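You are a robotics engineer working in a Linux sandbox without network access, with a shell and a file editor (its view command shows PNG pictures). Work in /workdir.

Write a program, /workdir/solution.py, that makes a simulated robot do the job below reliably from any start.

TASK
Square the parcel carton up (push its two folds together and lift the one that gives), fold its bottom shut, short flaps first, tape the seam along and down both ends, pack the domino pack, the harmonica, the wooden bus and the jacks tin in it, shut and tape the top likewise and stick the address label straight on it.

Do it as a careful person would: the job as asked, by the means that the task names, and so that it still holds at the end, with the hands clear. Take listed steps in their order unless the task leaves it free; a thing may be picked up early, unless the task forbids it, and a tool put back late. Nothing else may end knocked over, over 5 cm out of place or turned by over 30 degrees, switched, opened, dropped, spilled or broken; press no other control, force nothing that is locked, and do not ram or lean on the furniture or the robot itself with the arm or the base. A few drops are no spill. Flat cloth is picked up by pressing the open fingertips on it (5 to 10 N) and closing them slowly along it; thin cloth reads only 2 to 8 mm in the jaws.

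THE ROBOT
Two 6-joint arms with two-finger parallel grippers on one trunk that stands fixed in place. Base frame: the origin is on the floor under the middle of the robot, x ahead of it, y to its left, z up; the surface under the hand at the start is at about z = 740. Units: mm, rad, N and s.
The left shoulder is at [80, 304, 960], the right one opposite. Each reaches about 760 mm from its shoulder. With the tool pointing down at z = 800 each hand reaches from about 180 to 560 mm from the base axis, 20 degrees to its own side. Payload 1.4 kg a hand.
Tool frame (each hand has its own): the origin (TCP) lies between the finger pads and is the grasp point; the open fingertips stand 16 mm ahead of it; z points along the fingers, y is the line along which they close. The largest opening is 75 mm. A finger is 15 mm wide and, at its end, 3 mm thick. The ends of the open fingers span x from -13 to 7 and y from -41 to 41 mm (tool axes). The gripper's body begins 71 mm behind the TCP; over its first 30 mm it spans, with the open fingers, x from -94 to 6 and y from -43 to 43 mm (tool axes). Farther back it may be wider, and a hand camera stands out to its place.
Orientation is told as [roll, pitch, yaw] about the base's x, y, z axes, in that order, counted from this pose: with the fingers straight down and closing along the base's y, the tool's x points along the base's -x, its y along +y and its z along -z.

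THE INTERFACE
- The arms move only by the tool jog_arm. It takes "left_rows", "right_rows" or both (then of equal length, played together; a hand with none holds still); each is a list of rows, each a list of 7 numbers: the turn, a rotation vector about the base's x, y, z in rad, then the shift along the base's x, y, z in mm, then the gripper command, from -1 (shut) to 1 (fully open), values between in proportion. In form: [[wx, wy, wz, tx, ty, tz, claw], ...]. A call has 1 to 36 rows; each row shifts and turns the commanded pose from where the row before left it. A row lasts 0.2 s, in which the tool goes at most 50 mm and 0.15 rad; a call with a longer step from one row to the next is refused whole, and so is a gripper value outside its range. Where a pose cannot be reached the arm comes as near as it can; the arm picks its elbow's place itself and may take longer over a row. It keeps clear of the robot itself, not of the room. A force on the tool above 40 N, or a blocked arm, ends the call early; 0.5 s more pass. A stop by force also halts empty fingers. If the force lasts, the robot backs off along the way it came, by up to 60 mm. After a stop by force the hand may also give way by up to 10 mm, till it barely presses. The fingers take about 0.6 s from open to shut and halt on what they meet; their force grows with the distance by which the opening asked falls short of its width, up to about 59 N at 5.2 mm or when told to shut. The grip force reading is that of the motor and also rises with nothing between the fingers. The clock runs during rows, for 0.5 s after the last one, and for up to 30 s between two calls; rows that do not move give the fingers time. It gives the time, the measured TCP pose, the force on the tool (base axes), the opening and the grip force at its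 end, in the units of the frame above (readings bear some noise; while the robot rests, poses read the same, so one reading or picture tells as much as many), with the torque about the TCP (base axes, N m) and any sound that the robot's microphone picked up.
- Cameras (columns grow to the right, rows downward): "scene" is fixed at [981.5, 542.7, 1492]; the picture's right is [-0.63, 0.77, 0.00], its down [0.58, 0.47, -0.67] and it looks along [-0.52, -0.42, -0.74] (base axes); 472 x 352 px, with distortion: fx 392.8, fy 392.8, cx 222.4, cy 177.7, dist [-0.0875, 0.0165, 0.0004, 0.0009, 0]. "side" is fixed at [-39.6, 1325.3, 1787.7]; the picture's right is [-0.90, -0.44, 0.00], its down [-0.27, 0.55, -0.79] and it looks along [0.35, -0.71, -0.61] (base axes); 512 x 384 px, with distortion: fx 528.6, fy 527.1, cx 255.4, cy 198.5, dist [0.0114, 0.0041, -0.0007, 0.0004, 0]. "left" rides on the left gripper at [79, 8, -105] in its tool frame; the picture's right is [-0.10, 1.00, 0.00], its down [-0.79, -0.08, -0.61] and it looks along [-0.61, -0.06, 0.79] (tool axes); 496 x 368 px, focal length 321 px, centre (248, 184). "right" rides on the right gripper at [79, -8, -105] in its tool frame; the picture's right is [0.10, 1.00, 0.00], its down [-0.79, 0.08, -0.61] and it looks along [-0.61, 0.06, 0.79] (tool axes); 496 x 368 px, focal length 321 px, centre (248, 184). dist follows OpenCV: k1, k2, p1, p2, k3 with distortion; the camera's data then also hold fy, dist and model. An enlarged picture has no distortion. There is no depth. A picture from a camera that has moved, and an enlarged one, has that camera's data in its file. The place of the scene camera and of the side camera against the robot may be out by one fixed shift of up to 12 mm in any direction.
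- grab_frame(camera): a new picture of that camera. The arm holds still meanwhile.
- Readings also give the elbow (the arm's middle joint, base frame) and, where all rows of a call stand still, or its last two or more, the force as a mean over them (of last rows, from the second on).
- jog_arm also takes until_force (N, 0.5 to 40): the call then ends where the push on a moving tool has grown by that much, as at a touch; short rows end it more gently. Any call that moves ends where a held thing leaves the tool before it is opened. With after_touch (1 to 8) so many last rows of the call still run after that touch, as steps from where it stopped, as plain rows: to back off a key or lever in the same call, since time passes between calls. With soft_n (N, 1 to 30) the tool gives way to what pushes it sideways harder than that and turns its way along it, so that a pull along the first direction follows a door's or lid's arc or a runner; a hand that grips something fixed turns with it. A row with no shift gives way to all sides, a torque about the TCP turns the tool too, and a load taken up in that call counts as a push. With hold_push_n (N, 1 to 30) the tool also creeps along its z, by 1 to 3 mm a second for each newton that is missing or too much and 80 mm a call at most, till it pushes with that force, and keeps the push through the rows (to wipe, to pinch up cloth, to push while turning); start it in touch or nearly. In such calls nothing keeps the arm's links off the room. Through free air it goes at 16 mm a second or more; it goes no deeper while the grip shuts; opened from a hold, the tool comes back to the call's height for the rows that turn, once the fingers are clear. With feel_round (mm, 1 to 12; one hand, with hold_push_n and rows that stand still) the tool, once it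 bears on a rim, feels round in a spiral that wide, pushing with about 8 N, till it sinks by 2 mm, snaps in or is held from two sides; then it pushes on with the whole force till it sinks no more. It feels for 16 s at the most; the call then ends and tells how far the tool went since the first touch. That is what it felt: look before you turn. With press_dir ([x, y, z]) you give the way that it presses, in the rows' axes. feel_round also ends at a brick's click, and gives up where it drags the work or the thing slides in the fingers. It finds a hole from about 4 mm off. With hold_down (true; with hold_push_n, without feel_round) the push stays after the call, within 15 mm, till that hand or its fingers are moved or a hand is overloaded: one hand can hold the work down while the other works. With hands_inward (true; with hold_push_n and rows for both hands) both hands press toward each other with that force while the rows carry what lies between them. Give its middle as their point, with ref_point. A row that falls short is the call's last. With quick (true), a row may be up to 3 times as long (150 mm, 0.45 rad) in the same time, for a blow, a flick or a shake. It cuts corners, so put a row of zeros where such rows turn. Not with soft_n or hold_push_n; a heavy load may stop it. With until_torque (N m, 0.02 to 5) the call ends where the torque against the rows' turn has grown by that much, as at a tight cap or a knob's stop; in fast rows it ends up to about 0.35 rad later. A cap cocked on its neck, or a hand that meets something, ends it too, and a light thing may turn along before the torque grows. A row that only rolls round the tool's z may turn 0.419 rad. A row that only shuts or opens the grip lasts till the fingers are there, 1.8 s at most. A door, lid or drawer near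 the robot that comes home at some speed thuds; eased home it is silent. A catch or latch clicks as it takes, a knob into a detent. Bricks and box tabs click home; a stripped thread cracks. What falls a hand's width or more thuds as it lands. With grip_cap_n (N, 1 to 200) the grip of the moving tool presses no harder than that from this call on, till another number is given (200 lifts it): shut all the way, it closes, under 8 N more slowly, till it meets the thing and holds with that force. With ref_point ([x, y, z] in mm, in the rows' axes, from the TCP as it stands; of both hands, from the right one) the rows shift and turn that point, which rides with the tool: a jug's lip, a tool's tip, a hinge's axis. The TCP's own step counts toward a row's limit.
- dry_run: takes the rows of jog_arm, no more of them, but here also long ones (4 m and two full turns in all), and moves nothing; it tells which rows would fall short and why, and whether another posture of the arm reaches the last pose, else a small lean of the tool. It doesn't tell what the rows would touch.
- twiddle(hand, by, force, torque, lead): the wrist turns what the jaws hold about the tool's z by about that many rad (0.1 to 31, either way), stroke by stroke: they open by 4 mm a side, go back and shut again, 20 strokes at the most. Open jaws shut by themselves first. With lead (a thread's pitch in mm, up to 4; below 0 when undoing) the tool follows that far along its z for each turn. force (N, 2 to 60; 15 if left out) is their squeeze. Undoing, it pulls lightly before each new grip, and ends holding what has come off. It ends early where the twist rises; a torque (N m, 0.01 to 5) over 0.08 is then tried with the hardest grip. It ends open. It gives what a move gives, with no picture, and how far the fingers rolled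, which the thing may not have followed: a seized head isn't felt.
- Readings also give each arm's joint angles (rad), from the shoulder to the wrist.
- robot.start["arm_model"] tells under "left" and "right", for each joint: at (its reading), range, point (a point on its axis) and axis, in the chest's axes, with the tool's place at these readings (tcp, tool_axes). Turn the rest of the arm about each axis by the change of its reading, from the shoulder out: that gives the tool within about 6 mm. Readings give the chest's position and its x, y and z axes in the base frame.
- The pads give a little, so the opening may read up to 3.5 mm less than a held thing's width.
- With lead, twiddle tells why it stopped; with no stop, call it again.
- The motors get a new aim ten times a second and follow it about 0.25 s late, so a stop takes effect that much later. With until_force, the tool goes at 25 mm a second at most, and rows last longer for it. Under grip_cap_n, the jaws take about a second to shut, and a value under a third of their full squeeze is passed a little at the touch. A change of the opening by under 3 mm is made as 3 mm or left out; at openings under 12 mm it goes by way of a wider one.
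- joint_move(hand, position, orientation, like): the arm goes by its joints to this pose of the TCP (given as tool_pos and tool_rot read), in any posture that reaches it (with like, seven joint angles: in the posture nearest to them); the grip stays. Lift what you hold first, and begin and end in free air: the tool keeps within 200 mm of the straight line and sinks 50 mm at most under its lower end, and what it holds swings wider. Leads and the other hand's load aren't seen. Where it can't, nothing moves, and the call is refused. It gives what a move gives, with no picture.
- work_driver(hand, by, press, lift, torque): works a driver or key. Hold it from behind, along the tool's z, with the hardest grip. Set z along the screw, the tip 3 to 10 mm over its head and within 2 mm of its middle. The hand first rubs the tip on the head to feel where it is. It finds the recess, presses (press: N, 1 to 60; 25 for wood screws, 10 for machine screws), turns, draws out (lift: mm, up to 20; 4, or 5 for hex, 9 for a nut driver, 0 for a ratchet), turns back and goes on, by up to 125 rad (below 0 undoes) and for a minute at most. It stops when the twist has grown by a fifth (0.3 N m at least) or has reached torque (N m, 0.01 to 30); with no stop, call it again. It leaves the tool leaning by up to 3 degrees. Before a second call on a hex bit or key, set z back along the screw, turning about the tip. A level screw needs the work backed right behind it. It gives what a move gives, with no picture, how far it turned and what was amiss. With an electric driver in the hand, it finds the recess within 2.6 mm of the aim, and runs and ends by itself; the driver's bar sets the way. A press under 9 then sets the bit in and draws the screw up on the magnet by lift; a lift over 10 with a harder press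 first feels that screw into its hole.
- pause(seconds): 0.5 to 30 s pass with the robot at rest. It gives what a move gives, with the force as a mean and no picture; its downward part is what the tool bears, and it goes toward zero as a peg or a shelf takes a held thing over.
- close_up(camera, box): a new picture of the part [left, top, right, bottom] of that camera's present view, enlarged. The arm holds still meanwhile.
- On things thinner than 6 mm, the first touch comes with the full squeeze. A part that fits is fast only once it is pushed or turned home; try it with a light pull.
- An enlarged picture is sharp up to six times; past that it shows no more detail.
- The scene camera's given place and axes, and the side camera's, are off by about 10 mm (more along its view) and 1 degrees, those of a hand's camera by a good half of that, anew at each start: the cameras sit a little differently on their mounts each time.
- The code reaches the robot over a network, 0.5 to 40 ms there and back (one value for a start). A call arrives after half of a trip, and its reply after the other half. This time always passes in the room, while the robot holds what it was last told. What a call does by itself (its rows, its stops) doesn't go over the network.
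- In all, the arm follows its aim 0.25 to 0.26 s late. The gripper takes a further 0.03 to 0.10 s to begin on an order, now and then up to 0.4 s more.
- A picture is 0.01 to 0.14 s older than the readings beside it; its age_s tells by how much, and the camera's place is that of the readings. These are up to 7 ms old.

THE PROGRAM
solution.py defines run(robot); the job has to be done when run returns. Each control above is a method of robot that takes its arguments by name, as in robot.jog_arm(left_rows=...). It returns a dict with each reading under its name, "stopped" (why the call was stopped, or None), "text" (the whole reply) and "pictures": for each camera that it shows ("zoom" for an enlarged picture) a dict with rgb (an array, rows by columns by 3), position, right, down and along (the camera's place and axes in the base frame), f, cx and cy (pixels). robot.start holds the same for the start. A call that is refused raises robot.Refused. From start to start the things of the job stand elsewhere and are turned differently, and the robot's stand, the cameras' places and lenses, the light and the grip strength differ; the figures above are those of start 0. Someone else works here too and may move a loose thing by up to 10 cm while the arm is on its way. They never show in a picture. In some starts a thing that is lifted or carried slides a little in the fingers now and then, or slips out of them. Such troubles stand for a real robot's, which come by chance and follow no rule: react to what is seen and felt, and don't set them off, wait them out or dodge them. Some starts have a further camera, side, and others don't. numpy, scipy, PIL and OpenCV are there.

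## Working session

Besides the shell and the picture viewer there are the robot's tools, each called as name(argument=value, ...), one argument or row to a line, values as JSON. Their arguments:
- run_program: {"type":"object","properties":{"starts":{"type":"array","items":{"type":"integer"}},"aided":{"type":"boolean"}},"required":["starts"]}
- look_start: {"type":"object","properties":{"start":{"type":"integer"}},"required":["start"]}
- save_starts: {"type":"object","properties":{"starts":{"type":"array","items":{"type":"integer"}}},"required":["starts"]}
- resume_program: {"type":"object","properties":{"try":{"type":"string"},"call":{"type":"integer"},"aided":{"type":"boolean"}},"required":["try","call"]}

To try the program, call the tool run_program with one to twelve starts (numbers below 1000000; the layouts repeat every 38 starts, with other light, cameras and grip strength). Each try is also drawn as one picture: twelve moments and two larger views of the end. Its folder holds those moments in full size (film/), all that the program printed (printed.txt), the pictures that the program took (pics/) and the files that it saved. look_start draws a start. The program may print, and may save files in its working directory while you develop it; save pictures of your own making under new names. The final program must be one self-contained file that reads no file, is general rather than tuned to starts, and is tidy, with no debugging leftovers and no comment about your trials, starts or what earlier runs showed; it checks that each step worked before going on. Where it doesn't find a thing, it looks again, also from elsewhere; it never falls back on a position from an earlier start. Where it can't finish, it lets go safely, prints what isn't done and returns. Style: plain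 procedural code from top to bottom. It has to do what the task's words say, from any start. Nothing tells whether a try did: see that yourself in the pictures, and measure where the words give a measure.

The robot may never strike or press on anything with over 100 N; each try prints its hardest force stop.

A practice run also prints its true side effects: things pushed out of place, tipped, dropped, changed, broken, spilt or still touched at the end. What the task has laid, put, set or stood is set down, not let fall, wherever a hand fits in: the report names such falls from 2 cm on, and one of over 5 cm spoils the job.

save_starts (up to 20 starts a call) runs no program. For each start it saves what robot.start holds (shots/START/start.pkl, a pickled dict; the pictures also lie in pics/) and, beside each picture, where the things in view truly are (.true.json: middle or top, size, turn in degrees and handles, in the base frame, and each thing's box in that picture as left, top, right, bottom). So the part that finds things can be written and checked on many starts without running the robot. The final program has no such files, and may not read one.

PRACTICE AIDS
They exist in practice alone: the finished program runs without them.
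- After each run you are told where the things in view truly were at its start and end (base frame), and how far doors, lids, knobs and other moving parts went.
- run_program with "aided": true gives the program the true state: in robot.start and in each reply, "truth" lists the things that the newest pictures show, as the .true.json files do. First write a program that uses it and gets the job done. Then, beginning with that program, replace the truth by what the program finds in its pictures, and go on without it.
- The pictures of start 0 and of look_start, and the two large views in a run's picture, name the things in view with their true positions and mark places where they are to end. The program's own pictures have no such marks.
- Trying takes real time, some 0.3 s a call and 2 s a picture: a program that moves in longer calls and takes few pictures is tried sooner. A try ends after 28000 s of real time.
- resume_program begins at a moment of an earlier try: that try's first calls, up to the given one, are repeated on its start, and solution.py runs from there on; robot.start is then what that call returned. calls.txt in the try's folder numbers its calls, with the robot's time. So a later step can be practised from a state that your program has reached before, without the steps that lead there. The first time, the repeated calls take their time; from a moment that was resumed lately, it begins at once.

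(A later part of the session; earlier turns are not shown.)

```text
truly, at the start (base frame, mm): parcel carton middle [427.0, -9.0, 751.0], turned -77.0 degrees; domino pack middle [298.0, 303.0, 763.0], turned -80.0 degrees; parcel carton inside top [389.0, -18.0, 827.0], turned -77.0 degrees; harmonica middle [337.0, 169.0, 759.0], turned 116.0 degrees; wooden bus middle [582.0, -494.0, 764.0], turned -82.0 degrees; jacks tin middle [494.0, 372.0, 763.0], turned 34.0 degrees; address label middle [523.0, 240.0, 824.0], turned -90.0 degrees; parcel carton front bottom flap middle [345.0, -28.0, 751.0], turned to 0.0 degrees (shut 90.0, open 0.0); parcel carton left bottom flap middle [341.0, 7.0, 757.0], turned to 0.0 degrees (shut 90.0, open 0.0); parcel carton back bottom flap middle [380.0, -174.0, 760.0], turned to 0.0 degrees (shut 90.0, open 0.0); parcel carton left wall middle [419.0, 25.0, 757.0], turned to 2.0 degrees (shut 90.0, open 0.0); parcel carton back wall middle [461.0, -155.0, 760.0], turned to 178.0 degrees (shut 90.0, open 0.0); packing board middle [455.0, -70.0, 744.0], turned -90.0 degrees; teal painting shirt middle [431.0, 529.0, 772.0], its own corners (two of the hem, then the upper outer ends) [[346.0, 515.0, 742.0], [423.0, 533.0, 741.0], [479.0, 431.0, 741.0], [374.0, 603.0, 741.0]], the middle of its top edge [521.0, 502.0, 742.0], 20% lying open; parcel carton front top flap middle [509.0, 10.0, 751.0], turned to 0.0 degrees (shut 90.0, open 0.0); parcel carton left top flap middle [497.0, 43.0, 757.0], turned to 0.0 degrees (shut 90.0, open 0.0)
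truly, at the end (base frame, mm): parcel carton middle [422.0, -34.0, 796.0], turned 16.0 degrees; domino pack middle [446.0, -108.0, 770.0], turned -163.0 degrees; harmonica middle [459.0, -149.0, 766.0], turned -166.0 degrees; wooden bus middle [435.0, -62.0, 767.0], turned 18.0 degrees; jacks tin middle [456.0, -107.0, 798.0], turned 55.0 degrees; address label middle [446.0, -83.0, 844.0], turned -72.0 degrees; red tape gun middle [443.0, -375.0, 778.0], turned 0.0 degrees; teal painting shirt middle [431.0, 529.0, 772.0], its own corners (two of the hem, then the upper outer ends) [[346.0, 515.0, 742.0], [423.0, 533.0, 741.0], [479.0, 431.0, 741.0], [374.0, 603.0, 741.0]], the middle of its top edge [521.0, 502.0, 742.0], 20% lying open; parcel carton left top flap middle [376.0, -126.0, 836.0], turned to 93.3 degrees (shut 90.0, open 0.0); parcel carton back top flap middle [461.0, -142.0, 842.0], turned to 90.3 degrees (shut 90.0, open 0.0); parcel carton left wall middle [340.0, -138.0, 796.0], turned to 87.4 degrees (shut 90.0, open 0.0); parcel carton back wall middle [472.0, -179.0, 796.0], turned to 92.6 degrees (shut 90.0, open 0.0); label feeder middle [556.0, 240.0, 786.0], turned -90.0 degrees; parcel carton front top flap middle [433.0, -70.0, 842.0], turned to 90.4 degrees (shut 90.0, open 0.0); parcel carton left bottom flap middle [376.0, -126.0, 754.0], turned to 89.7 degrees (shut 90.0, open 0.0); parcel carton back bottom flap middle [461.0, -142.0, 751.0], turned to 90.0 degrees (shut 90.0, open 0.0)
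truly, parts that move: parcel carton front bottom flap turns from 90 (shut) to 0 (open) degrees: 0 at the start, -0.8 to 90.4 on the way, 90 at the end; parcel carton left bottom flap turns from 90 (shut) to 0 (open) degrees: 0 at the start, -1.1 to 156.2 on the way, 89.7 at the end; parcel carton back bottom flap turns from 90 (shut) to 0 (open) degrees: 0 at the start, -5 to 90.4 on the way, 90 at the end; parcel carton left wall turns from 90 (shut) to 0 (open) degrees: 2 at the start, 2 to 131.7 on the way, 87.4 at the end; parcel carton back wall turns from 90 (shut) to 0 (open) degrees: 178 at the start, 48.3 to 178 on the way, 92.6 at the end; parcel carton front top flap turns from 90 (shut) to 0 (open) degrees: 0 at the start, 0 to 90.4 on the way, 90.4 at the end; parcel carton left top flap turns from 90 (shut) to 0 (open) degrees: 0 at the start, 0 to 156.3 on the way, 93.3 at the end; parcel carton back top flap turns from 90 (shut) to 0 (open) degrees: 0 at the start, -1.5 to 90.4 on the way, 90.3 at the end
[450] The label lies 1 degrees off the seam's line.

start 101: the program ran to its end; ended at 1327 s after 458 calls; force stops 0; side effects: none; picture: runs/101_start101/film.png
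truly, at the start (base frame, mm): parcel carton middle [452.0, 62.0, 751.0], turned -90.0 degrees; domino pack middle [368.0, 393.0, 763.0], turned 63.0 degrees; parcel carton inside top [412.0, 62.0, 827.0], turned -90.0 degrees; harmonica middle [310.0, 254.0, 759.0], turned 152.0 degrees; wooden bus middle [538.0, -451.0, 764.0], turned -47.0 degrees; jacks tin middle [439.0, 243.0, 763.0], turned -168.0 degrees; address label middle [520.0, 297.0, 824.0], turned -90.0 degrees; parcel carton back bottom flap middle [368.0, -88.0, 760.0], turned to 0.0 degrees (shut 90.0, open 0.0); parcel carton front bottom flap middle [368.0, 62.0, 751.0], turned to 0.0 degrees (shut 90.0, open 0.0); parcel carton left bottom flap middle [372.0, 97.0, 757.0], turned to 0.0 degrees (shut 90.0, open 0.0); parcel carton back wall middle [452.0, -88.0, 760.0], turned to 178.0 degrees (shut 90.0, open 0.0); label feeder middle [553.0, 297.0, 786.0], turned -90.0 degrees; packing board middle [452.0, -13.0, 744.0], turned -90.0 degrees; parcel carton left wall middle [452.0, 97.0, 757.0], turned to 2.0 degrees (shut 90.0, open 0.0); parcel carton back top flap middle [536.0, -88.0, 760.0], turned to 0.0 degrees (shut 90.0, open 0.0); teal painting shirt middle [431.0, 579.0, 772.0], its own corners (two of the hem, then the upper outer ends) [[346.0, 565.0, 742.0], [423.0, 583.0, 741.0], [479.0, 481.0, 741.0], [374.0, 653.0, 741.0]], the middle of its top edge [521.0, 552.0, 742.0], 20% lying open
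truly, at the end (base frame, mm): parcel carton middle [432.0, -23.0, 796.0], turned 19.0 degrees; domino pack middle [462.0, -98.0, 770.0], turned 21.0 degrees; harmonica middle [472.0, -139.0, 766.0], turned -159.0 degrees; wooden bus middle [440.0, -55.0, 767.0], turned 22.0 degrees; jacks tin middle [465.0, -94.0, 798.0], turned -39.0 degrees; address label middle [457.0, -67.0, 844.0], turned -68.0 degrees; red tape gun middle [433.0, -313.0, 778.0], turned 0.0 degrees; parcel carton left top flap middle [390.0, -117.0, 836.0], turned to 93.1 degrees (shut 90.0, open 0.0); teal painting shirt middle [431.0, 579.0, 772.0], its own corners (two of the hem, then the upper outer ends) [[346.0, 565.0, 742.0], [423.0, 583.0, 741.0], [479.0, 481.0, 741.0], [374.0, 653.0, 741.0]], the middle of its top edge [521.0, 552.0, 742.0], 20% lying open; parcel carton back top flap middle [476.0, -130.0, 842.0], turned to 90.3 degrees (shut 90.0, open 0.0); parcel carton left wall middle [355.0, -131.0, 796.0], turned to 87.5 degrees (shut 90.0, open 0.0); label feeder middle [554.0, 297.0, 786.0], turned -90.0 degrees; parcel carton back wall middle [488.0, -166.0, 796.0], turned to 92.5 degrees (shut 90.0, open 0.0); parcel carton front top flap middle [445.0, -59.0, 842.0], turned to 90.4 degrees (shut 90.0, open 0.0); parcel carton left bottom flap middle [390.0, -117.0, 754.0], turned to 89.7 degrees (shut 90.0, open 0.0); parcel carton back bottom flap middle [476.0, -130.0, 751.0], turned to 90.0 degrees (shut 90.0, open 0.0)
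truly, parts that move: parcel carton back bottom flap turns from 90 (shut) to 0 (open) degrees: 0 at the start, -6.2 to 90.5 on the way, 90 at the end; parcel carton front bottom flap turns from 90 (shut) to 0 (open) degrees: 0 at the start, -0.6 to 90.4 on the way, 90 at the end; parcel carton left bottom flap turns from 90 (shut) to 0 (open) degrees: 0 at the start, -2.3 to 155.6 on the way, 89.7 at the end; parcel carton back wall turns from 90 (shut) to 0 (open) degrees: 178 at the start, 48.7 to 178 on the way, 92.5 at the end; parcel carton left wall turns from 90 (shut) to 0 (open) degrees: 2 at the start, 2 to 131.3 on the way, 87.5 at the end; parcel carton back top flap turns from 90 (shut) to 0 (open) degrees: 0 at the start, -1.1 to 90.4 on the way, 90.3 at the end; parcel carton left top flap turns from 90 (shut) to 0 (open) degrees: 0 at the start, 0 to 155.9 on the way, 93.1 at the end; parcel carton right wall turns from 90 (shut) to 0 (open) degrees: 2 at the start, 2 to 131.3 on the way, 87.5 at the end
[159] Could not tape the bottom: stopped in row 5 (right hand): the held thing left the tool; the commanded pose is now the measured one
[160] The gun has slipped from the fingers.
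[450] The label lies 2 degrees off the seam's line.

start 79: the program ran to its end; ended at 1603 s after 549 calls; force stops 0; side effects: none; picture: runs/101_start79/film.png
truly, at the start (base frame, mm): parcel carton middle [507.0, 69.0, 751.0], turned -90.0 degrees; domino pack middle [392.0, 302.0, 763.0], turned 100.0 degrees; parcel carton inside top [467.0, 69.0, 827.0], turned -90.0 degrees; harmonica middle [346.0, 144.0, 759.0], turned 88.0 degrees; wooden bus middle [552.0, -423.0, 764.0], turned 152.0 degrees; jacks tin middle [472.0, 321.0, 763.0], turned 72.0 degrees; address label middle [577.0, 303.0, 824.0], turned -90.0 degrees; parcel carton back bottom flap middle [422.0, -80.0, 760.0], turned to 0.0 degrees (shut 90.0, open 0.0); parcel carton left bottom flap middle [427.0, 105.0, 757.0], turned to 0.0 degrees (shut 90.0, open 0.0); parcel carton right bottom flap middle [425.0, -115.0, 753.0], turned to -0.0 degrees (shut 90.0, open 0.0); parcel carton front bottom flap middle [423.0, 70.0, 751.0], turned to 0.0 degrees (shut 90.0, open 0.0); parcel carton left wall middle [507.0, 104.0, 757.0], turned to 2.0 degrees (shut 90.0, open 0.0); parcel carton back wall middle [505.0, -81.0, 760.0], turned to 178.0 degrees (shut 90.0, open 0.0); packing board middle [506.0, -6.0, 744.0], turned -90.0 degrees; parcel carton right wall middle [505.0, -116.0, 753.0], turned to 2.0 degrees (shut 90.0, open 0.0); label feeder middle [610.0, 303.0, 786.0], turned -90.0 degrees
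truly, at the end (base frame, mm): parcel carton middle [419.0, -34.0, 796.0], turned 18.0 degrees; domino pack middle [448.0, -106.0, 770.0], turned 18.0 degrees; harmonica middle [463.0, -149.0, 766.0], turned 21.0 degrees; wooden bus middle [432.0, -61.0, 769.0], turned -156.0 degrees; jacks tin middle [454.0, -104.0, 798.0], turned -23.0 degrees; address label middle [442.0, -77.0, 844.0], turned -71.0 degrees; parcel carton left top flap middle [374.0, -127.0, 836.0], turned to 92.7 degrees (shut 90.0, open 0.0); red tape gun middle [492.0, -305.0, 778.0], turned -2.0 degrees; parcel carton back top flap middle [460.0, -142.0, 842.0], turned to 90.3 degrees (shut 90.0, open 0.0); parcel carton left wall middle [338.0, -140.0, 796.0], turned to 87.4 degrees (shut 90.0, open 0.0); parcel carton back wall middle [471.0, -178.0, 796.0], turned to 92.6 degrees (shut 90.0, open 0.0); teal painting shirt middle [481.0, 579.0, 772.0], its own corners (two of the hem, then the upper outer ends) [[396.0, 565.0, 742.0], [473.0, 583.0, 741.0], [529.0, 481.0, 741.0], [424.0, 653.0, 741.0]], the middle of its top edge [571.0, 552.0, 742.0], 20% lying open; parcel carton front top flap middle [430.0, -70.0, 842.0], turned to 90.4 degrees (shut 90.0, open 0.0); label feeder middle [610.0, 303.0, 786.0], turned -90.0 degrees; parcel carton left bottom flap middle [374.0, -127.0, 754.0], turned to 89.7 degrees (shut 90.0, open 0.0); parcel carton back bottom flap middle [460.0, -142.0, 751.0], turned to 90.0 degrees (shut 90.0, open 0.0)
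truly, parts that move: parcel carton back bottom flap turns from 90 (shut) to 0 (open) degrees: 0 at the start, -5.1 to 90.4 on the way, 90 at the end; parcel carton left bottom flap turns from 90 (shut) to 0 (open) degrees: 0 at the start, 0 to 156.6 on the way, 89.7 at the end; parcel carton right bottom flap turns from 90 (shut) to 0 (open) degrees: -0 at the start, -0.2 to 156.4 on the way, 89.7 at the end; parcel carton front bottom flap turns from 90 (shut) to 0 (open) degrees: 0 at the start, -0.7 to 90.4 on the way, 90 at the end; parcel carton left wall turns from 90 (shut) to 0 (open) degrees: 2 at the start, 2 to 130.3 on the way, 87.4 at the end; parcel carton back wall turns from 90 (shut) to 0 (open) degrees: 178 at the start, 49.7 to 178 on the way, 92.6 at the end; parcel carton right wall turns from 90 (shut) to 0 (open) degrees: 2 at the start, 2 to 130.3 on the way, 87.4 at the end; parcel carton left top flap turns from 90 (shut) to 0 (open) degrees: 0 at the start, 0 to 155.1 on the way, 92.7 at the end
[153] Could not tape the bottom: stopped in row 1 (right hand): the held thing left the tool; the commanded pose is now the measured one
[154] The gun has slipped from the fingers.
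[216] The carton has slipped from the fingertips.
[417] Could not tape the top: stopped in row 11 (right hand): the held thing left the tool; the commanded pose is now the measured one
[418] The gun has slipped from the fingers.
[439] Could not tape the top: stopped in row 5 (right hand): the held thing left the tool; the commanded pose is now the measured one
[440] The gun has slipped from the fingers.
[541] The label lies 2 degrees off the seam's line.

start 76: the program ran to its end; ended at 1361 s after 483 calls; force stops 0; side effects: none; picture: runs/101_start76/film.png
truly, at the start (base frame, mm): parcel carton middle [517.0, 148.0, 751.0], turned -89.0 degrees; domino pack middle [355.0, 418.0, 763.0], turned 24.0 degrees; parcel carton inside top [477.0, 148.0, 827.0], turned -89.0 degrees; harmonica middle [328.0, 251.0, 757.0], turned 107.0 degrees; wooden bus middle [631.0, -331.0, 764.0], turned 180.0 degrees; jacks tin middle [474.0, 353.0, 763.0], turned -79.0 degrees; address label middle [582.0, 384.0, 824.0], turned -89.0 degrees; parcel carton back bottom flap middle [435.0, -3.0, 760.0], turned to 0.0 degrees (shut 90.0, open 0.0); parcel carton right bottom flap middle [439.0, -38.0, 753.0], turned to -0.0 degrees (shut 90.0, open 0.0); parcel carton left bottom flap middle [437.0, 182.0, 757.0], turned to 0.0 degrees (shut 90.0, open 0.0); parcel carton front bottom flap middle [433.0, 147.0, 751.0], turned to 0.0 degrees (shut 90.0, open 0.0); parcel carton back wall middle [519.0, -2.0, 760.0], turned to 178.0 degrees (shut 90.0, open 0.0); parcel carton left wall middle [517.0, 183.0, 757.0], turned to 2.0 degrees (shut 90.0, open 0.0); packing board middle [518.0, 73.0, 744.0], turned -89.0 degrees; label feeder middle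 [615.0, 384.0, 786.0], turned -89.0 degrees; red tape gun middle [505.0, -228.0, 778.0], turned 3.0 degrees
truly, at the end (base frame, mm): parcel carton middle [433.0, 7.0, 796.0], turned 22.0 degrees; domino pack middle [470.0, -62.0, 770.0], turned 21.0 degrees; harmonica middle [481.0, -104.0, 766.0], turned 21.0 degrees; wooden bus middle [451.0, -24.0, 769.0], turned -159.0 degrees; jacks tin middle [477.0, -81.0, 798.0], turned -146.0 degrees; address label middle [582.0, 384.0, 824.0], turned -89.0 degrees; parcel carton front top flap middle [447.0, -29.0, 842.0], turned to 90.4 degrees (shut 90.0, open 0.0); parcel carton left top flap middle [395.0, -89.0, 836.0], turned to 93.3 degrees (shut 90.0, open 0.0); parcel carton back top flap middle [481.0, -98.0, 842.0], turned to 90.4 degrees (shut 90.0, open 0.0); parcel carton left wall middle [360.0, -105.0, 796.0], turned to 87.4 degrees (shut 90.0, open 0.0); parcel carton right top flap middle [533.0, -37.0, 836.0], turned to 93.4 degrees (shut 90.0, open 0.0); parcel carton back wall middle [496.0, -133.0, 796.0], turned to 92.6 degrees (shut 90.0, open 0.0); red tape gun middle [505.0, -219.0, 778.0], turned 1.0 degrees; parcel carton left bottom flap middle [395.0, -89.0, 754.0], turned to 89.7 degrees (shut 90.0, open 0.0); parcel carton right wall middle [568.0, -22.0, 796.0], turned to 87.4 degrees (shut 90.0, open 0.0); parcel carton front bottom flap middle [447.0, -29.0, 751.0], turned to 90.0 degrees (shut 90.0, open 0.0)
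truly, parts that move: parcel carton back bottom flap turns from 90 (shut) to 0 (open) degrees: 0 at the start, -5.5 to 90.4 on the way, 90 at the end; parcel carton right bottom flap turns from 90 (shut) to 0 (open) degrees: -0 at the start, -0 to 155.3 on the way, 89.7 at the end; parcel carton left bottom flap turns from 90 (shut) to 0 (open) degrees: 0 at the start, 0 to 155.8 on the way, 89.7 at the end; parcel carton front bottom flap turns from 90 (shut) to 0 (open) degrees: 0 at the start, -0.8 to 90.4 on the way, 90 at the end; parcel carton back wall turns from 90 (shut) to 0 (open) degrees: 178 at the start, 49.3 to 178 on the way, 92.6 at the end; parcel carton left wall turns from 90 (shut) to 0 (open) degrees: 2 at the start, 2 to 130.7 on the way, 87.4 at the end; parcel carton left top flap turns from 90 (shut) to 0 (open) degrees: 0 at the start, 0 to 156.1 on the way, 93.3 at the end; parcel carton front top flap turns from 90 (shut) to 0 (open) degrees: 0 at the start, -0.5 to 90.4 on the way, 90.4 at the end
[389] Could not tape the top: the seam is not taped from end to end
[411] Could not tape the top: stopped in row 5 (right hand): the held thing left the tool; the commanded pose is now the measured one
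[412] The gun has slipped from the fingers.
[466] Could not tape the top: the seam is not taped from end to end
FAILED tape the top
```

```bash
cd /workdir; ls; ls runs | tail -15; wc -l src/*; for s in 76 107 108 113 105; do echo "== $s"; grep -h "roller q\|seam q\|heard\|!!" runs/101_start$s/log.txt | cut -c1-200 | tail -32; done
```

```text
built.py
dev
old
pics
runs
shots
solution.py
src
start0
tools
v
098_start104
099_start104
100_start104
101_start100
101_start101
101_start105
101_start106
101_start107
101_start108
101_start111
101_start112
101_start113
101_start76
101_start79
101_start90
   494 src/p1_core.py
   176 src/p2_camera.py
   114 src/p3_calib.py
   187 src/p4_things.py
   410 src/p5_carton.py
   234 src/p6_tape.py
   177 src/p7_pack.py
   145 src/p8_label.py
   242 src/p9_run.py
  2179 total
== 76
[367] roller q0.00 along -123.0 side 0.5 up 7.9 psi 0.44 roll 0.01 yaw -0.00
  [368] r r [ 442.  -46. 1017.] F[0. 1. 2.] w21.8  heard: rip
[368] roller q0.00 along -84.3 side -2.1 up 12.9 psi 0.66 roll 0.01 yaw -0.02
  [371] l l [439.  -2. 839.] F[-3.  2. 22.] w0.6  heard: rip
  [372] r r [ 247. -125.  998.] F[ 2. -1.  2.] w21.8  heard: rip, rip, rip, rip, rip
[373] roller q0.00 along 92.7 side -2.7 up 15.5 psi 0.89 roll 0.01 yaw -0.02
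  [374] r r [ 214. -136.  976.] F[ 0. -1. -4.] w21.8  heard: rip
[374] roller q0.00 along 135.7 side -3.0 up -18.0 psi 0.83 roll 0.01 yaw -0.01
  [375] r r [ 220. -137.  949.] F[-4. -2. -2.] w21.8  heard: rip, rip
[375] roller q0.00 along 125.7 side 2.0 up -41.6 psi 0.86 roll 0.02 yaw -0.01
[376] roller q0.00 along 141.1 side 1.1 up 50.7 psi 0.79 roll 0.02 yaw -0.02
  [379] r r [ 444. -204.  921.] F[-1. -1. -3.] w21.8  heard: snap
[389] seam q0.63 [67. 65. 63. 64.]
!! [389] Could not tape the top: the seam is not taped from end to end tape:118 require:24
!! [411] Could not tape the top: stopped in row 5 (right hand): the held thing left the tool; the commanded pose is now the measured one tape:116 tape_seam:189 fetch_gun:125 take_gun:80 move:380 play:
!! [412] The gun has slipped from the fingers.
  [443] r r [533.  -4. 989.] F[ 4.  1. -4.] w21.8  heard: rip, snap, rip
[443] roller q0.00 along -122.9 side -2.2 up -33.9 psi 0.33 roll 0.00 yaw 0.20
  [444] r r [ 515.  -17. 1027.] F[-3. -0. -5.] w21.8  heard: rip
[444] roller q0.00 along -122.7 side -2.7 up 8.1 psi 0.44 roll -0.00 yaw -0.00
  [445] r r [ 445.  -46. 1018.] F[3. 0. 4.] w21.8  heard: rip
[445] roller q0.00 along -87.0 side 0.2 up 14.5 psi 0.67 roll 0.01 yaw -0.02
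  [449] r r [ 247. -120.  999.] F[ 2. -1.  2.] w21.8  heard: rip, rip, rip, rip, rip
[450] roller q0.00 along 91.8 side -6.8 up 16.5 psi 0.89 roll -0.00 yaw -0.02
  [451] r r [ 215. -132.  978.] F[-0.  0. -3.] w21.8  heard: rip
[451] roller q0.00 along 134.8 side -7.6 up -17.3 psi 0.83 roll -0.01 yaw -0.01
  [452] r r [ 220. -133.  949.] F[-5. -2. -3.] w21.8  heard: rip, snap, rip
[452] roller q0.00 along 127.2 side -1.3 up -43.4 psi 0.85 roll 0.01 yaw -0.01
  [453] r r [ 215. -134. 1049.] F[ 0.  1. -4.] w21.8  heard: snap
[453] roller q0.00 along 140.5 side -3.8 up 50.9 psi 0.79 roll 0.01 yaw -0.02
[466] seam q0.63 [67. 65. 63. 64.]
!! [466] Could not tape the top: the seam is not taped from end to end tape:118 require:24
== 107
  [442] r r [531.   3. 986.] F[ 8.  2. -4.] w21.8  heard: rip, rip
[442] roller q0.00 along -124.8 side -1.0 up -36.7 psi 0.33 roll 0.00 yaw 0.20
[443] roller q0.00 along -123.6 side -3.9 up 4.1 psi 0.44 roll -0.01 yaw -0.01
  [444] r r [ 439.  -35. 1012.] F[3. 0. 5.] w21.8  heard: rip, rip
[444] roller q0.00 along -83.2 side -2.1 up 7.6 psi 0.66 roll 0.00 yaw -0.02
  [448] r r [ 240. -102.  993.] F[2. 0. 3.] w21.8  heard: rip, rip, rip, rip, rip
[449] roller q0.00 along 92.8 side -5.8 up 11.0 psi 0.88 roll -0.00 yaw -0.02
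  [450] r r [ 207. -112.  967.] F[-0. -0. -3.] w21.8  heard: rip
[450] roller q0.00 along 136.3 side -7.4 up -23.5 psi 0.82 roll -0.02 yaw 0.00
  [451] r r [ 214. -112.  939.] F[-2. -2. -4.] w21.8  heard: snap, rip
[451] roller q0.00 along 123.2 side -1.2 up -45.6 psi 0.87 roll 0.01 yaw -0.00
[452] roller q0.00 along 138.8 side -3.1 up 47.3 psi 0.79 roll -0.01 yaw -0.01
  [455] r r [ 379. -180.  906.] F[-0.  0. -2.] w21.8  heard: snap
[465] seam q0.63 [67. 65. 63. 64.]
!! [465] Could not tape the top: the seam is not taped from end to end tape:118 require:24
  [496] r r [534.   4. 989.] F[ 6.  2. -5.] w21.8  heard: rip, rip
[496] roller q0.00 along -124.4 side -1.1 up -33.9 psi 0.33 roll 0.00 yaw 0.20
  [497] r r [ 513.   -9. 1028.] F[-3.  0. -4.] w21.8  heard: rip
[497] roller q0.00 along -119.8 side -2.1 up 7.6 psi 0.42 roll -0.01 yaw 0.01
  [498] r r [ 439.  -33. 1014.] F[3. 0. 3.] w21.8  heard: rip, rip
[498] roller q0.00 along -78.1 side -0.6 up 6.4 psi 0.63 roll 0.00 yaw -0.01
  [502] r r [242. -96. 995.] F[ 1. -0.  2.] w21.8  heard: rip, rip, rip, rip, rip
[503] roller q0.00 along 94.1 side -3.8 up 9.8 psi 0.86 roll -0.01 yaw -0.01
  [504] r r [ 206. -106.  971.] F[ 1.  0. -3.] w21.8  heard: rip
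[504] roller q0.00 along 137.9 side -7.4 up -20.0 psi 0.81 roll -0.02 yaw -0.00
  [505] r r [ 214. -106.  943.] F[-3. -2. -3.] w21.8  heard: rip
[505] roller q0.00 along 123.7 side -1.4 up -42.9 psi 0.86 roll -0.00 yaw -0.00
  [506] r r [249. -94. 969.] F[-7. -1. -6.] w22.0  heard: snap
[506] roller q0.00 along 124.8 side -1.2 up -39.9 psi 0.61 roll 0.01 yaw -0.01
[507] roller q0.00 along 138.7 side -3.9 up 50.6 psi 0.79 roll -0.00 yaw -0.01
[520] seam q0.63 [66. 64. 63. 64.]
!! [565] The label lies 2 degrees off the seam's line.
== 108
[166] roller q0.00 along 139.1 side -4.4 up 51.9 psi 0.79 roll 0.00 yaw -0.01
[180] seam q0.62 [67. 64. 62. 66.]
  [345] r r [546.  18. 989.] F[ 3.  2. -6.] w21.8  heard: rip, snap, rip, snap, rip
[345] roller q0.00 along -123.8 side -1.9 up -34.4 psi 0.33 roll 0.00 yaw 0.20
[346] roller q0.00 along -120.9 side -2.0 up 6.5 psi 0.44 roll -0.01 yaw -0.00
  [347] r r [ 453.  -23. 1013.] F[2. 2. 5.] w21.8  heard: rip, rip
[347] roller q0.00 along -80.2 side -2.0 up 7.2 psi 0.65 roll 0.00 yaw -0.02
  [351] r r [254. -94. 995.] F[2. 1. 3.] w21.8  heard: rip, rip, rip, rip, rip
[352] roller q0.00 along 97.7 side -5.4 up 11.0 psi 0.87 roll -0.00 yaw -0.02
  [353] r r [ 221. -106.  969.] F[ 2. -1. -3.] w21.8  heard: rip
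[353] roller q0.00 along 141.0 side -7.2 up -22.8 psi 0.81 roll -0.02 yaw -0.00
[354] roller q0.00 along 124.8 side 0.1 up -42.2 psi 0.87 roll 0.01 yaw -0.00
[355] roller q0.00 along 143.4 side -2.2 up 49.8 psi 0.79 roll -0.00 yaw -0.01
  [358] r r [ 413. -179.  907.] F[-0. -1. -4.] w21.8  heard: snap
[368] seam q0.63 [66. 65. 63. 65.]
!! [368] Could not tape the top: the seam is not taped from end to end tape:118 require:24
  [399] r r [547.  19. 988.] F[ 5.  3. -6.] w21.8  heard: rip, rip
[399] roller q0.00 along -124.1 side -0.3 up -34.6 psi 0.33 roll 0.01 yaw 0.19
[400] roller q0.00 along -121.0 side -1.2 up 7.3 psi 0.43 roll -0.00 yaw -0.00
  [401] r r [ 453.  -20. 1015.] F[2. 0. 4.] w21.8  heard: rip, rip
[401] roller q0.00 along -78.4 side -1.7 up 8.3 psi 0.64 roll 0.01 yaw -0.02
  [405] r r [257. -91. 996.] F[1. 0. 2.] w21.8  heard: rip, rip, rip, rip, rip
[406] roller q0.00 along 95.2 side -2.2 up 11.2 psi 0.87 roll -0.00 yaw -0.01
  [407] r r [ 224. -102.  973.] F[-1.  0. -3.] w21.8  heard: rip
[407] roller q0.00 along 138.1 side -3.9 up -19.1 psi 0.81 roll -0.02 yaw -0.00
  [408] r r [ 231. -102.  946.] F[-5. -2. -3.] w21.8  heard: rip
[408] roller q0.00 along 124.8 side 2.0 up -40.4 psi 0.86 roll 0.01 yaw -0.00
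  [409] r r [265. -88. 970.] F[-6. -2. -6.] w21.8  heard: snap
[409] roller q0.00 along 126.3 side -0.1 up -39.9 psi 0.61 roll 0.01 yaw -0.01
[410] roller q0.00 along 138.1 side -4.2 up 55.4 psi 0.80 roll -0.00 yaw -0.01
[423] seam q0.63 [68. 64. 63. 65.]
!! [468] The label lies 1 degrees off the seam's line.
== 113
  [154] r r [ 404.  -75. 1089.] F[2. 2. 4.] w21.8  heard: rip, rip
[154] roller q0.00 along -81.9 side 0.7 up 8.8 psi 0.65 roll 0.01 yaw -0.01
  [158] r r [ 202. -125. 1068.] F[1. 1. 2.] w21.8  heard: rip, rip, rip, rip, rip
[159] roller q0.00 along 93.4 side -2.5 up 8.6 psi 0.87 roll -0.00 yaw -0.01
[160] roller q0.00 along 133.4 side -4.5 up -17.4 psi 0.83 roll -0.02 yaw 0.00
  [161] r r [ 172. -135. 1017.] F[-3. -2. -3.] w21.8  heard: rip
[161] roller q0.00 along 125.5 side 0.3 up -43.3 psi 0.86 roll 0.00 yaw -0.00
  [162] r r [ 209. -125. 1043.] F[-4. -2. -6.] w21.8  heard: snap
[162] roller q0.00 along 126.1 side -0.9 up -40.8 psi 0.61 roll -0.01 yaw -0.00
[163] roller q0.00 along 139.2 side -5.7 up 53.5 psi 0.80 roll -0.01 yaw -0.01
[177] seam q0.62 [65. 64. 62. 65.]
!! [183] The carton has slipped from the fingertips.
!! [334] Could not tape the top: stopped in row 16 (right hand): the held thing left the tool; the commanded pose is now the measured one tape:116 tape_seam:190 travel:473 travel_joints:460 play:355 r
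!! [335] The gun has slipped from the fingers.
  [367] r r [532. -42. 986.] F[ 4.  2. -5.] w21.8  heard: rip, snap, rip
[367] roller q0.00 along -120.3 side -1.6 up -37.5 psi 0.32 roll 0.00 yaw 0.20
[368] roller q0.00 along -119.9 side -1.2 up 3.2 psi 0.43 roll -0.01 yaw -0.01
  [369] r r [ 441.  -84. 1014.] F[ 3. -1.  4.] w21.8  heard: rip
[369] roller q0.00 along -81.2 side -1.5 up 8.4 psi 0.65 roll 0.00 yaw -0.02
  [373] r r [ 246. -161.  994.] F[2. 1. 2.] w21.8  heard: rip, rip, rip, rip, rip
[374] roller q0.00 along 94.2 side -3.2 up 10.7 psi 0.88 roll 0.00 yaw -0.03
  [375] r r [ 213. -173.  969.] F[ 1. -1. -4.] w21.8  heard: rip
[375] roller q0.00 along 133.9 side -2.5 up -18.7 psi 0.85 roll 0.02 yaw -0.03
  [376] r r [ 218. -174.  939.] F[-4. -0. -4.] w21.8  heard: rip, snap, rip
[376] roller q0.00 along 126.4 side 1.3 up -45.7 psi 0.87 roll 0.03 yaw -0.04
[377] roller q0.00 along 141.5 side 0.1 up 44.5 psi 0.79 roll 0.03 yaw -0.04
  [380] r r [ 381. -305.  882.] F[-0.  0. -2.] w21.8  heard: snap
[391] seam q0.62 [67. 65. 62. 65.]
!! [391] Could not tape the top: the seam is not taped from end to end tape:118 require:24
  [414] r r [ 460. -277.  953.] F[-1. -0.  0.] w0.0 stopped in row 22 (right hand): the held thing left the tool; the commanded pose is now the measured one heard: thud
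!! [414] Could not tape the top: stopped in row 22 (right hand): the held thing left the tool; the commanded pose is now the measured one tape:116 tape_seam:190 travel:473 travel_joints:460 play:355 r
!! [415] The gun has slipped from the fingers.
== 105
  [158] r r [ 511.  -59. 1063.] F[ 4.  1. -6.] w21.8  heard: rip, rip
[158] roller q0.00 along -124.9 side -0.0 up -34.3 psi 0.33 roll 0.00 yaw 0.20
[159] roller q0.00 along -123.9 side 1.4 up 4.9 psi 0.44 roll 0.01 yaw 0.01
  [160] r r [ 417.  -88. 1088.] F[2. 1. 5.] w21.8  heard: rip, rip
[160] roller q0.00 along -86.4 side 2.0 up 8.6 psi 0.66 roll 0.01 yaw -0.01
  [164] r r [ 214. -135. 1067.] F[1. 1. 1.] w21.8  heard: rip, rip, rip, rip, rip
[165] roller q0.00 along 91.6 side 1.2 up 8.6 psi 0.87 roll 0.00 yaw -0.00
[166] roller q0.00 along 131.9 side -1.6 up -19.1 psi 0.83 roll -0.01 yaw 0.00
  [167] r r [ 184. -142. 1016.] F[-4. -0. -3.] w21.8  heard: rip
[167] roller q0.00 along 123.1 side 2.6 up -43.1 psi 0.86 roll 0.01 yaw 0.00
  [168] r r [ 221. -133. 1041.] F[-6. -0. -6.] w21.8  heard: snap
[168] roller q0.00 along 124.1 side 0.2 up -42.7 psi 0.61 roll 0.01 yaw -0.01
[169] roller q0.00 along 135.9 side 1.9 up 49.1 psi 0.80 roll 0.01 yaw -0.00
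[183] seam q0.62 [67. 65. 62. 65.]
  [368] r r [535. -37. 986.] F[ 6.  2. -7.] w21.8  heard: rip, rip
[368] roller q0.00 along -125.5 side 0.0 up -36.1 psi 0.34 roll 0.01 yaw 0.20
[369] roller q0.00 along -124.2 side 1.7 up 4.4 psi 0.45 roll 0.01 yaw -0.01
  [370] r r [ 446.  -80. 1013.] F[3. 1. 4.] w21.8  heard: rip
[370] roller q0.00 along -85.4 side 1.4 up 8.8 psi 0.67 roll 0.01 yaw -0.02
  [373] l l [442. -30. 837.] F[-2.  2. 23.] w0.0  heard: rip
  [374] r r [ 250. -157.  993.] F[2. 0. 2.] w21.8  heard: rip, rip, rip, rip, rip
[375] roller q0.00 along 92.2 side 0.3 up 11.2 psi 0.89 roll 0.02 yaw -0.02
  [376] r r [ 216. -169.  968.] F[-0.  1. -3.] w21.8  heard: rip
[376] roller q0.00 along 133.7 side -1.7 up -19.3 psi 0.85 roll 0.02 yaw -0.02
[377] roller q0.00 along 123.1 side 5.1 up -43.5 psi 0.88 roll 0.04 yaw -0.02
  [378] r r [ 257. -155.  965.] F[-6. -2. -5.] w21.8  heard: rip, snap, rip, snap, rip, snap, rip, snap
[378] roller q0.00 along 123.7 side 3.5 up -42.8 psi 0.63 roll 0.03 yaw -0.02
[379] roller q0.00 along 140.8 side 1.8 up 46.4 psi 0.80 roll 0.03 yaw -0.03
[393] seam q0.61 [66. 64. 61. 66.]
!! [440] The label lies 4 degrees off the seam's line.
```

```bash
cd /workdir; cat src/p6_tape.py
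```

```text
# ---------------------------------------------------------------- taping

GUN_GRASP = vec(-48, -17.5, -4)         # the tool's place in the gun's frame
GRASP_TO_BUTT, TAPE_HALF_WIDTH = 105, 24
FINGER_EDGE = vec(6, 0, 16)
ROLLER_AT_WALL = HALF_LONG + CARD / 2 + ROLLER_RADIUS
FAR_SLANT, NEAR_SLANT, TAPE_END = 0.35, 0.88, -42
FAR_TWIST = -0.2                        # keeps the gun's side plate off the far wall's upper edge
LEAST_TILT = 0.33                       # of the fingers against the gun, for taping


def gun_grasp(gun, tilt):
    return vec(*gun[:2], BOARD_TOP + GUN_HALF_WIDTH) + rot(Z * gun[2]) @ GUN_GRASP, pointing(gun[2], tilt)


def gun_in_hand(tilt, too_high=0.0):
    """The gun's pose in the frame of the tool that took it."""
    return pointing(0, tilt).T @ -(GUN_GRASP + Z * too_high), pointing(0, tilt).T


def gun_tilt(gun):
    """How far the trunk allows the fingers to be tilted that take the lying gun by its handle."""
    for tilt in np.arange(0.8, -0.5, -0.05):
        q = motor_joints("right", gun_grasp(gun, tilt))[0]
        if own_room("right", q, arm_balls("right", q, hand_balls("right", 55))) > 6:
            break
    return tilt


def handy_place(gun):
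    """Where the gun has to lie for the tilt that taping needs: where it is, or else a little farther from the trunk."""
    if gun_tilt(gun) > LEAST_TILT:
        return gun
    return next((gun + X * ahead for ahead in range(0, 150, 3) if gun_tilt(gun + X * ahead) > LEAST_TILT + 0.1), gun)


def note_gun(figures):
    state["gun"], state["solids"]["gun"] = figures, lying_gun(*figures)


def find_gun():
    """Measure the tape gun where it lies."""
    views = []
    for toward, distance in ((0, 330), (0.8, 400), (-0.8, 400)):
        views += look({"right": vec(*state["gun"][:2], BOARD_TOP)}, distance, toward, 1.3)
        found, quality = see_gun(views)
        report("gun", views, found, quality)
        if quality > 0.6:
            note_gun(found)
            return found
    raise RuntimeError("the tape gun is not to be seen")


def gun_still_there():
    view = snapshot("right")
    found, quality = fit_shape([view], [signal(view, ["red", "orange"], ["board"])], lambda f: lying_gun(*f, nose=False),
                               state["gun"], vec(15, 15, 0.06))
    report("gun", [view], found, quality)
    along, across = np.abs((found - state["gun"]) @ rot(Z * found[2]))[:2]
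    return quality > 0.25 and along < 30 and across < 12


def take_gun(back=0):
    """Take the gun so that it can also be laid down so far back toward the trunk; returns the fingers' tilt."""
    for _ in range(4):
        gun = find_gun()
        tilt = gun_tilt(gun - X * back)
        grasp = gun_grasp(gun, tilt)
        travel({"right": raised(grasp, 65)}, opening=55)
        move({"right": [raised(grasp, 48)]}, 20)
        if gun_still_there() and not move({"right": [grasp]}, 20, until_force=16):
            grip(["right"], 0, 5, grip_cap_n=200)
            too_high = tool_pose("right")[0][2] - grasp[0][2]
            if 17 < jaw_width("right") < 27 and too_high < 10:
                pick_up("right", "gun", grasp)
                state["in hand"] = gun_in_hand(tilt, too_high)
                state.setdefault("gun home", gun)
                move({"right": [raised(grasp, 80 if tilt > LEAST_TILT else 30)]}, 20)
                return tilt
            grip(["right"], 55)
        move({"right": [raised(grasp, 80)]})
    raise RuntimeError("the tape gun cannot be taken")


def follow_gun():
    """Note how the gun has slid or turned between the fingers; the hand's own camera shows the handle's butt."""
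    view = snapshot("right")
    (p, R), (middle, turned) = view["tool"], state["in hand"]
    off, quality = fit_shape([view], [signal(view, ["red", "deep red", "orange"], ["board", "wood", "white", "card"])],
                             lambda f: gun_solid(p + R @ (middle + turned @ (f + 6 * X)), R @ turned, nose=False),
                             np.zeros(3), vec(4, 1, 6))
    report("held gun", [view], off, quality)
    require(quality > 0.35 and off[0] < 16 and -8 < off[2] < 16, "the tape gun no longer lies well in the fingers")
    turn = rot(turned @ Y * np.interp(off[2], (-8, -2, 3.5, 7, 16), (-7, 0, 0, 3.5, 13)) / GRASP_TO_BUTT)
    state["in hand"] = turn @ (middle + turned @ X * off[0] * (off[0] > 4)), turn @ turned


def put_gun_back():
    x, y, yaw = state["gun home"]
    middle, turned = state["in hand"]
    R = rot(Z * yaw) @ turned.T
    pose = vec(x, y, BOARD_TOP + GUN_HALF_WIDTH) - R @ middle, R
    if norm(tool_pose("right")[0] - pose[0]) > 90:
        travel({"right": (pose[0] + vec(15, 0, 55), R)}, speed=30)
        move({"right": [(pose[0] + vec(5, 0, 50), R)]}, 20)
        resync("right")
    settle({"right": raised(pose, 15)}, 12)
    move({"right": [(pose[0] - vec(4, 0, 4), R)]}, 5, wait=1)
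    grip(["right"], 55)
    let_go("right")
    note_gun(state.pop("gun home"))
    move({"right": [raised(pose, 75)]})


def shift_gun(ahead):
    """Lay the held gun down so much farther from the trunk than it lay."""
    state["gun home"] = state["gun home"] + X * ahead
    state["gun shift"] += ahead
    put_gun_back()


def fetch_gun():
    if take_gun() < LEAST_TILT:
        shift_gun((handy_place(state["gun home"]) - state["gun home"])[0])
        require(take_gun() > LEAST_TILT, "the tape gun lies too near the trunk")


def restore_gun():
    if state["gun shift"] > 20:
        take_gun(state["gun shift"])
        shift_gun(-state["gun shift"])


def roller_pose(top, near, in_hand, ahead, height, slant):
    """The pose that has the gun's roller so far toward the seam's near end, and the roller's place in the tool's frame."""
    twist = np.interp(height, (-25, 0), (FAR_TWIST, 0)) * (ahead < 0)
    way, spot = rot(Z * twist) @ near, top + near * (ahead + TAPE_HALF_WIDTH * twist) + Z * height
    handle, across, at = way * np.sin(slant) + Z * np.cos(slant), cross(Z, way), in_hand[0] + in_hand[1] @ ROLLER
    return placing(spot, axes(-handle, cross(handle, across), across) @ in_hand[1].T, at), at


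def room_to_tape(place, in_hand, doubt=0):
    """Above zero where the right arm gets to both ends of the seam, also if the carton is off this place by the doubt."""
    if doubt:
        return min(room_to_tape(place + s * doubt * off, in_hand) for off in np.diag((1, 1, 0.006)) for s in (1, -1))
    top, rooms = vec(*place[:2], carton_frame(*state["carton"])[0][2] + (LONG_WALL + CARD) / 2), []
    wall = ROLLER_AT_WALL
    for step in ((-wall - 12, TAPE_END, FAR_SLANT), (-wall, 6, 0.45), (wall, 8, NEAR_SLANT), (wall, TAPE_END, NEAR_SLANT)):
        q, margin = motor_joints("right", roller_pose(top, -heading(place[2]), in_hand, *step)[0])
        rooms.append(100 * margin)
    return min(*rooms, own_room("right", q, arm_balls("right", q, hand_balls("right", 22))) + 10)


def taping_place(in_hand):
    x, y, _ = state["board"]
    places = [vec(max(400, x - 120) + ahead, max(-100, y - 125) + aside, yaw)
              for ahead in range(0, 61, 10) for aside in (0, 15, 30) for yaw in np.arange(0.05, 0.37, 0.05)]
    places.sort(key=lambda place: -room_to_tape(place, in_hand))
    return max(places[:60], key=lambda place: room_to_tape(place, in_hand, 12))


def tape_seam():
    """Hold the long flaps down, and lay one strip up the far end, along the seam and down the near end; True if it held."""
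    middle, along = carton_frame(*state["carton"])[:2]
    near, top = -along * np.sign(along[0]), middle + Z * (LONG_WALL + CARD) / 2
    across, wall = cross(Z, near), ROLLER_AT_WALL

    def holding(ahead, aside, inward, height=0, force=0):
        R = pointing(azimuth(-near) - inward, 0.75)
        return pushing("left", placing(top + near * ahead + across * aside + Z * height, R, FINGER_EDGE), -force * Z, FINGER_EDGE)

    def rolling(ahead, height, slant, forward=0, down=0):
        pose, at = roller_pose(top, near, state["in hand"], ahead, height, slant)
        return pushing("right", pose, near * forward - Z * down, at)

    def roll(*steps, speed=6):
        move({"right": [rolling(*step) for step in steps]}, speed, 0.06, wait=1, slack=0.4)
        report("roller", [], (top, near), 0)
        p, R = tool_pose("right")
        return (p + R @ (state["in hand"][0] + state["in hand"][1] @ ROLLER) - top)[2]

    park("right")
    travel({"left": holding(72, 0, 0.6, 85)}, opening=FULL_OPENING)
    move({"left": [holding(72, 0, 0.6)]}, 15)
    move({"left": [holding(72, 0, 0.6, force=16)]}, 5, wait=2)
    expect_carton(long=SQUARE)
    fetch_gun()
    travel({"right": rolling(-wall - 12, 35, 0.6)}, speed=30)
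    follow_gun()
    move({"right": [rolling(-wall - 12, 0, 0.5), rolling(-wall - 12, TAPE_END, FAR_SLANT)]}, 20)
    follow_gun()
    state["heard"] = ""
    for aside, slant, force in ((0, FAR_SLANT, 5), (0, FAR_SLANT - 0.05, 7), (9, FAR_SLANT, 6), (-18, FAR_SLANT, 6)):
        top = top + across * aside
        settle({"right": rolling(-wall - 9, TAPE_END, slant)})
        roll((-wall, TAPE_END, slant, force), (-wall, TAPE_END + 12, slant, force), speed=4)
        if "rip" in state["heard"]:
            break
        roll((-wall - 12, TAPE_END + 12, slant))
    require("rip" in state["heard"], "the tape has not taken hold")
    roll((-wall, -20, 0.37, 4), (-wall, -8, 0.42, 2), (-wall, 6, 0.45, 1.5))
    roll((3 - wall, 17, 0.52, 0.5), (13 - wall, 19, 0.58), (22 - wall, ROLLER_RADIUS, 0.6, 0, 5), (-80, ROLLER_RADIUS, 0.65, 0, 7))
    move({"left": [holding(72, 0, 0.6, 4), holding(78, -5, 0.6, 13), holding(86, -22, 0.65, 20)]}, 10)
    move({"left": [holding(70, -56, 0.9, 22), holding(30, -62, 1.2, 20), holding(-20, -58, 1.4, 16), holding(-20, -58, 1.4)]},
         20, opening=0)
    move({"left": [holding(-20, -58, 1.4, force=16)]}, 5, wait=1)
    height = roll((-30, ROLLER_RADIUS, 0.65, 0, 7), (50, ROLLER_RADIUS, 0.7, 0, 7), (94, ROLLER_RADIUS, NEAR_SLANT, 0, 5))
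    top = top + Z * np.clip(height - 10, 0, 6)
    for beyond in (0, 7):       # the soft wrist lets the roller lag, so it is led well past the edge before it sinks
        if roll((wall - 13 + beyond, ROLLER_RADIUS + beyond, NEAR_SLANT, 1.5, 3), (wall + 2 + beyond, 7, NEAR_SLANT, 2),
                (wall + 1 + beyond, -12, NEAR_SLANT, 0.5, 1)) < 2:
            break
    height = roll((wall, -26, NEAR_SLANT, -3, 1), (wall, TAPE_END, NEAR_SLANT, -4, 1))
    in_one_piece = height < TAPE_END / 2 and "snap" not in state["heard"]
    for slant in (0.62, 0.52, 0.42):
        if "snap" not in state["heard"]:
            roll((wall, TAPE_END, slant, -4, 1))
    roll((wall, TAPE_END, 0.7), (wall + 25, -35, 0.8), (wall + 15, 50, 0.8), speed=10)
    move({"left": [raised(tool_pose("left"), 10), raised(tool_pose("left"), 50)]}, 20)
    doubt_carton()
    park("left")
    put_gun_back()
    return in_one_piece


def seam_taped():
    """Whether the latest views show tape, or its gleam, on every stretch of the seam."""
    top, Q = carton_frame(*state["carton"])[0] + Z * (LONG_WALL + CARD) / 2, rot(Z * carton_place()[2])
    shares = [max(likeness([view], [signal(view, ["tape", "white"], ["card"])], [(top + Q @ X * along, Q, vec(25, 10, 0.1))])
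                  for view in state["views"]) for along in (-75, -25, 25, 75)]
    report("seam", [], shares, min(shares))
    return min(shares) > 0.1
```

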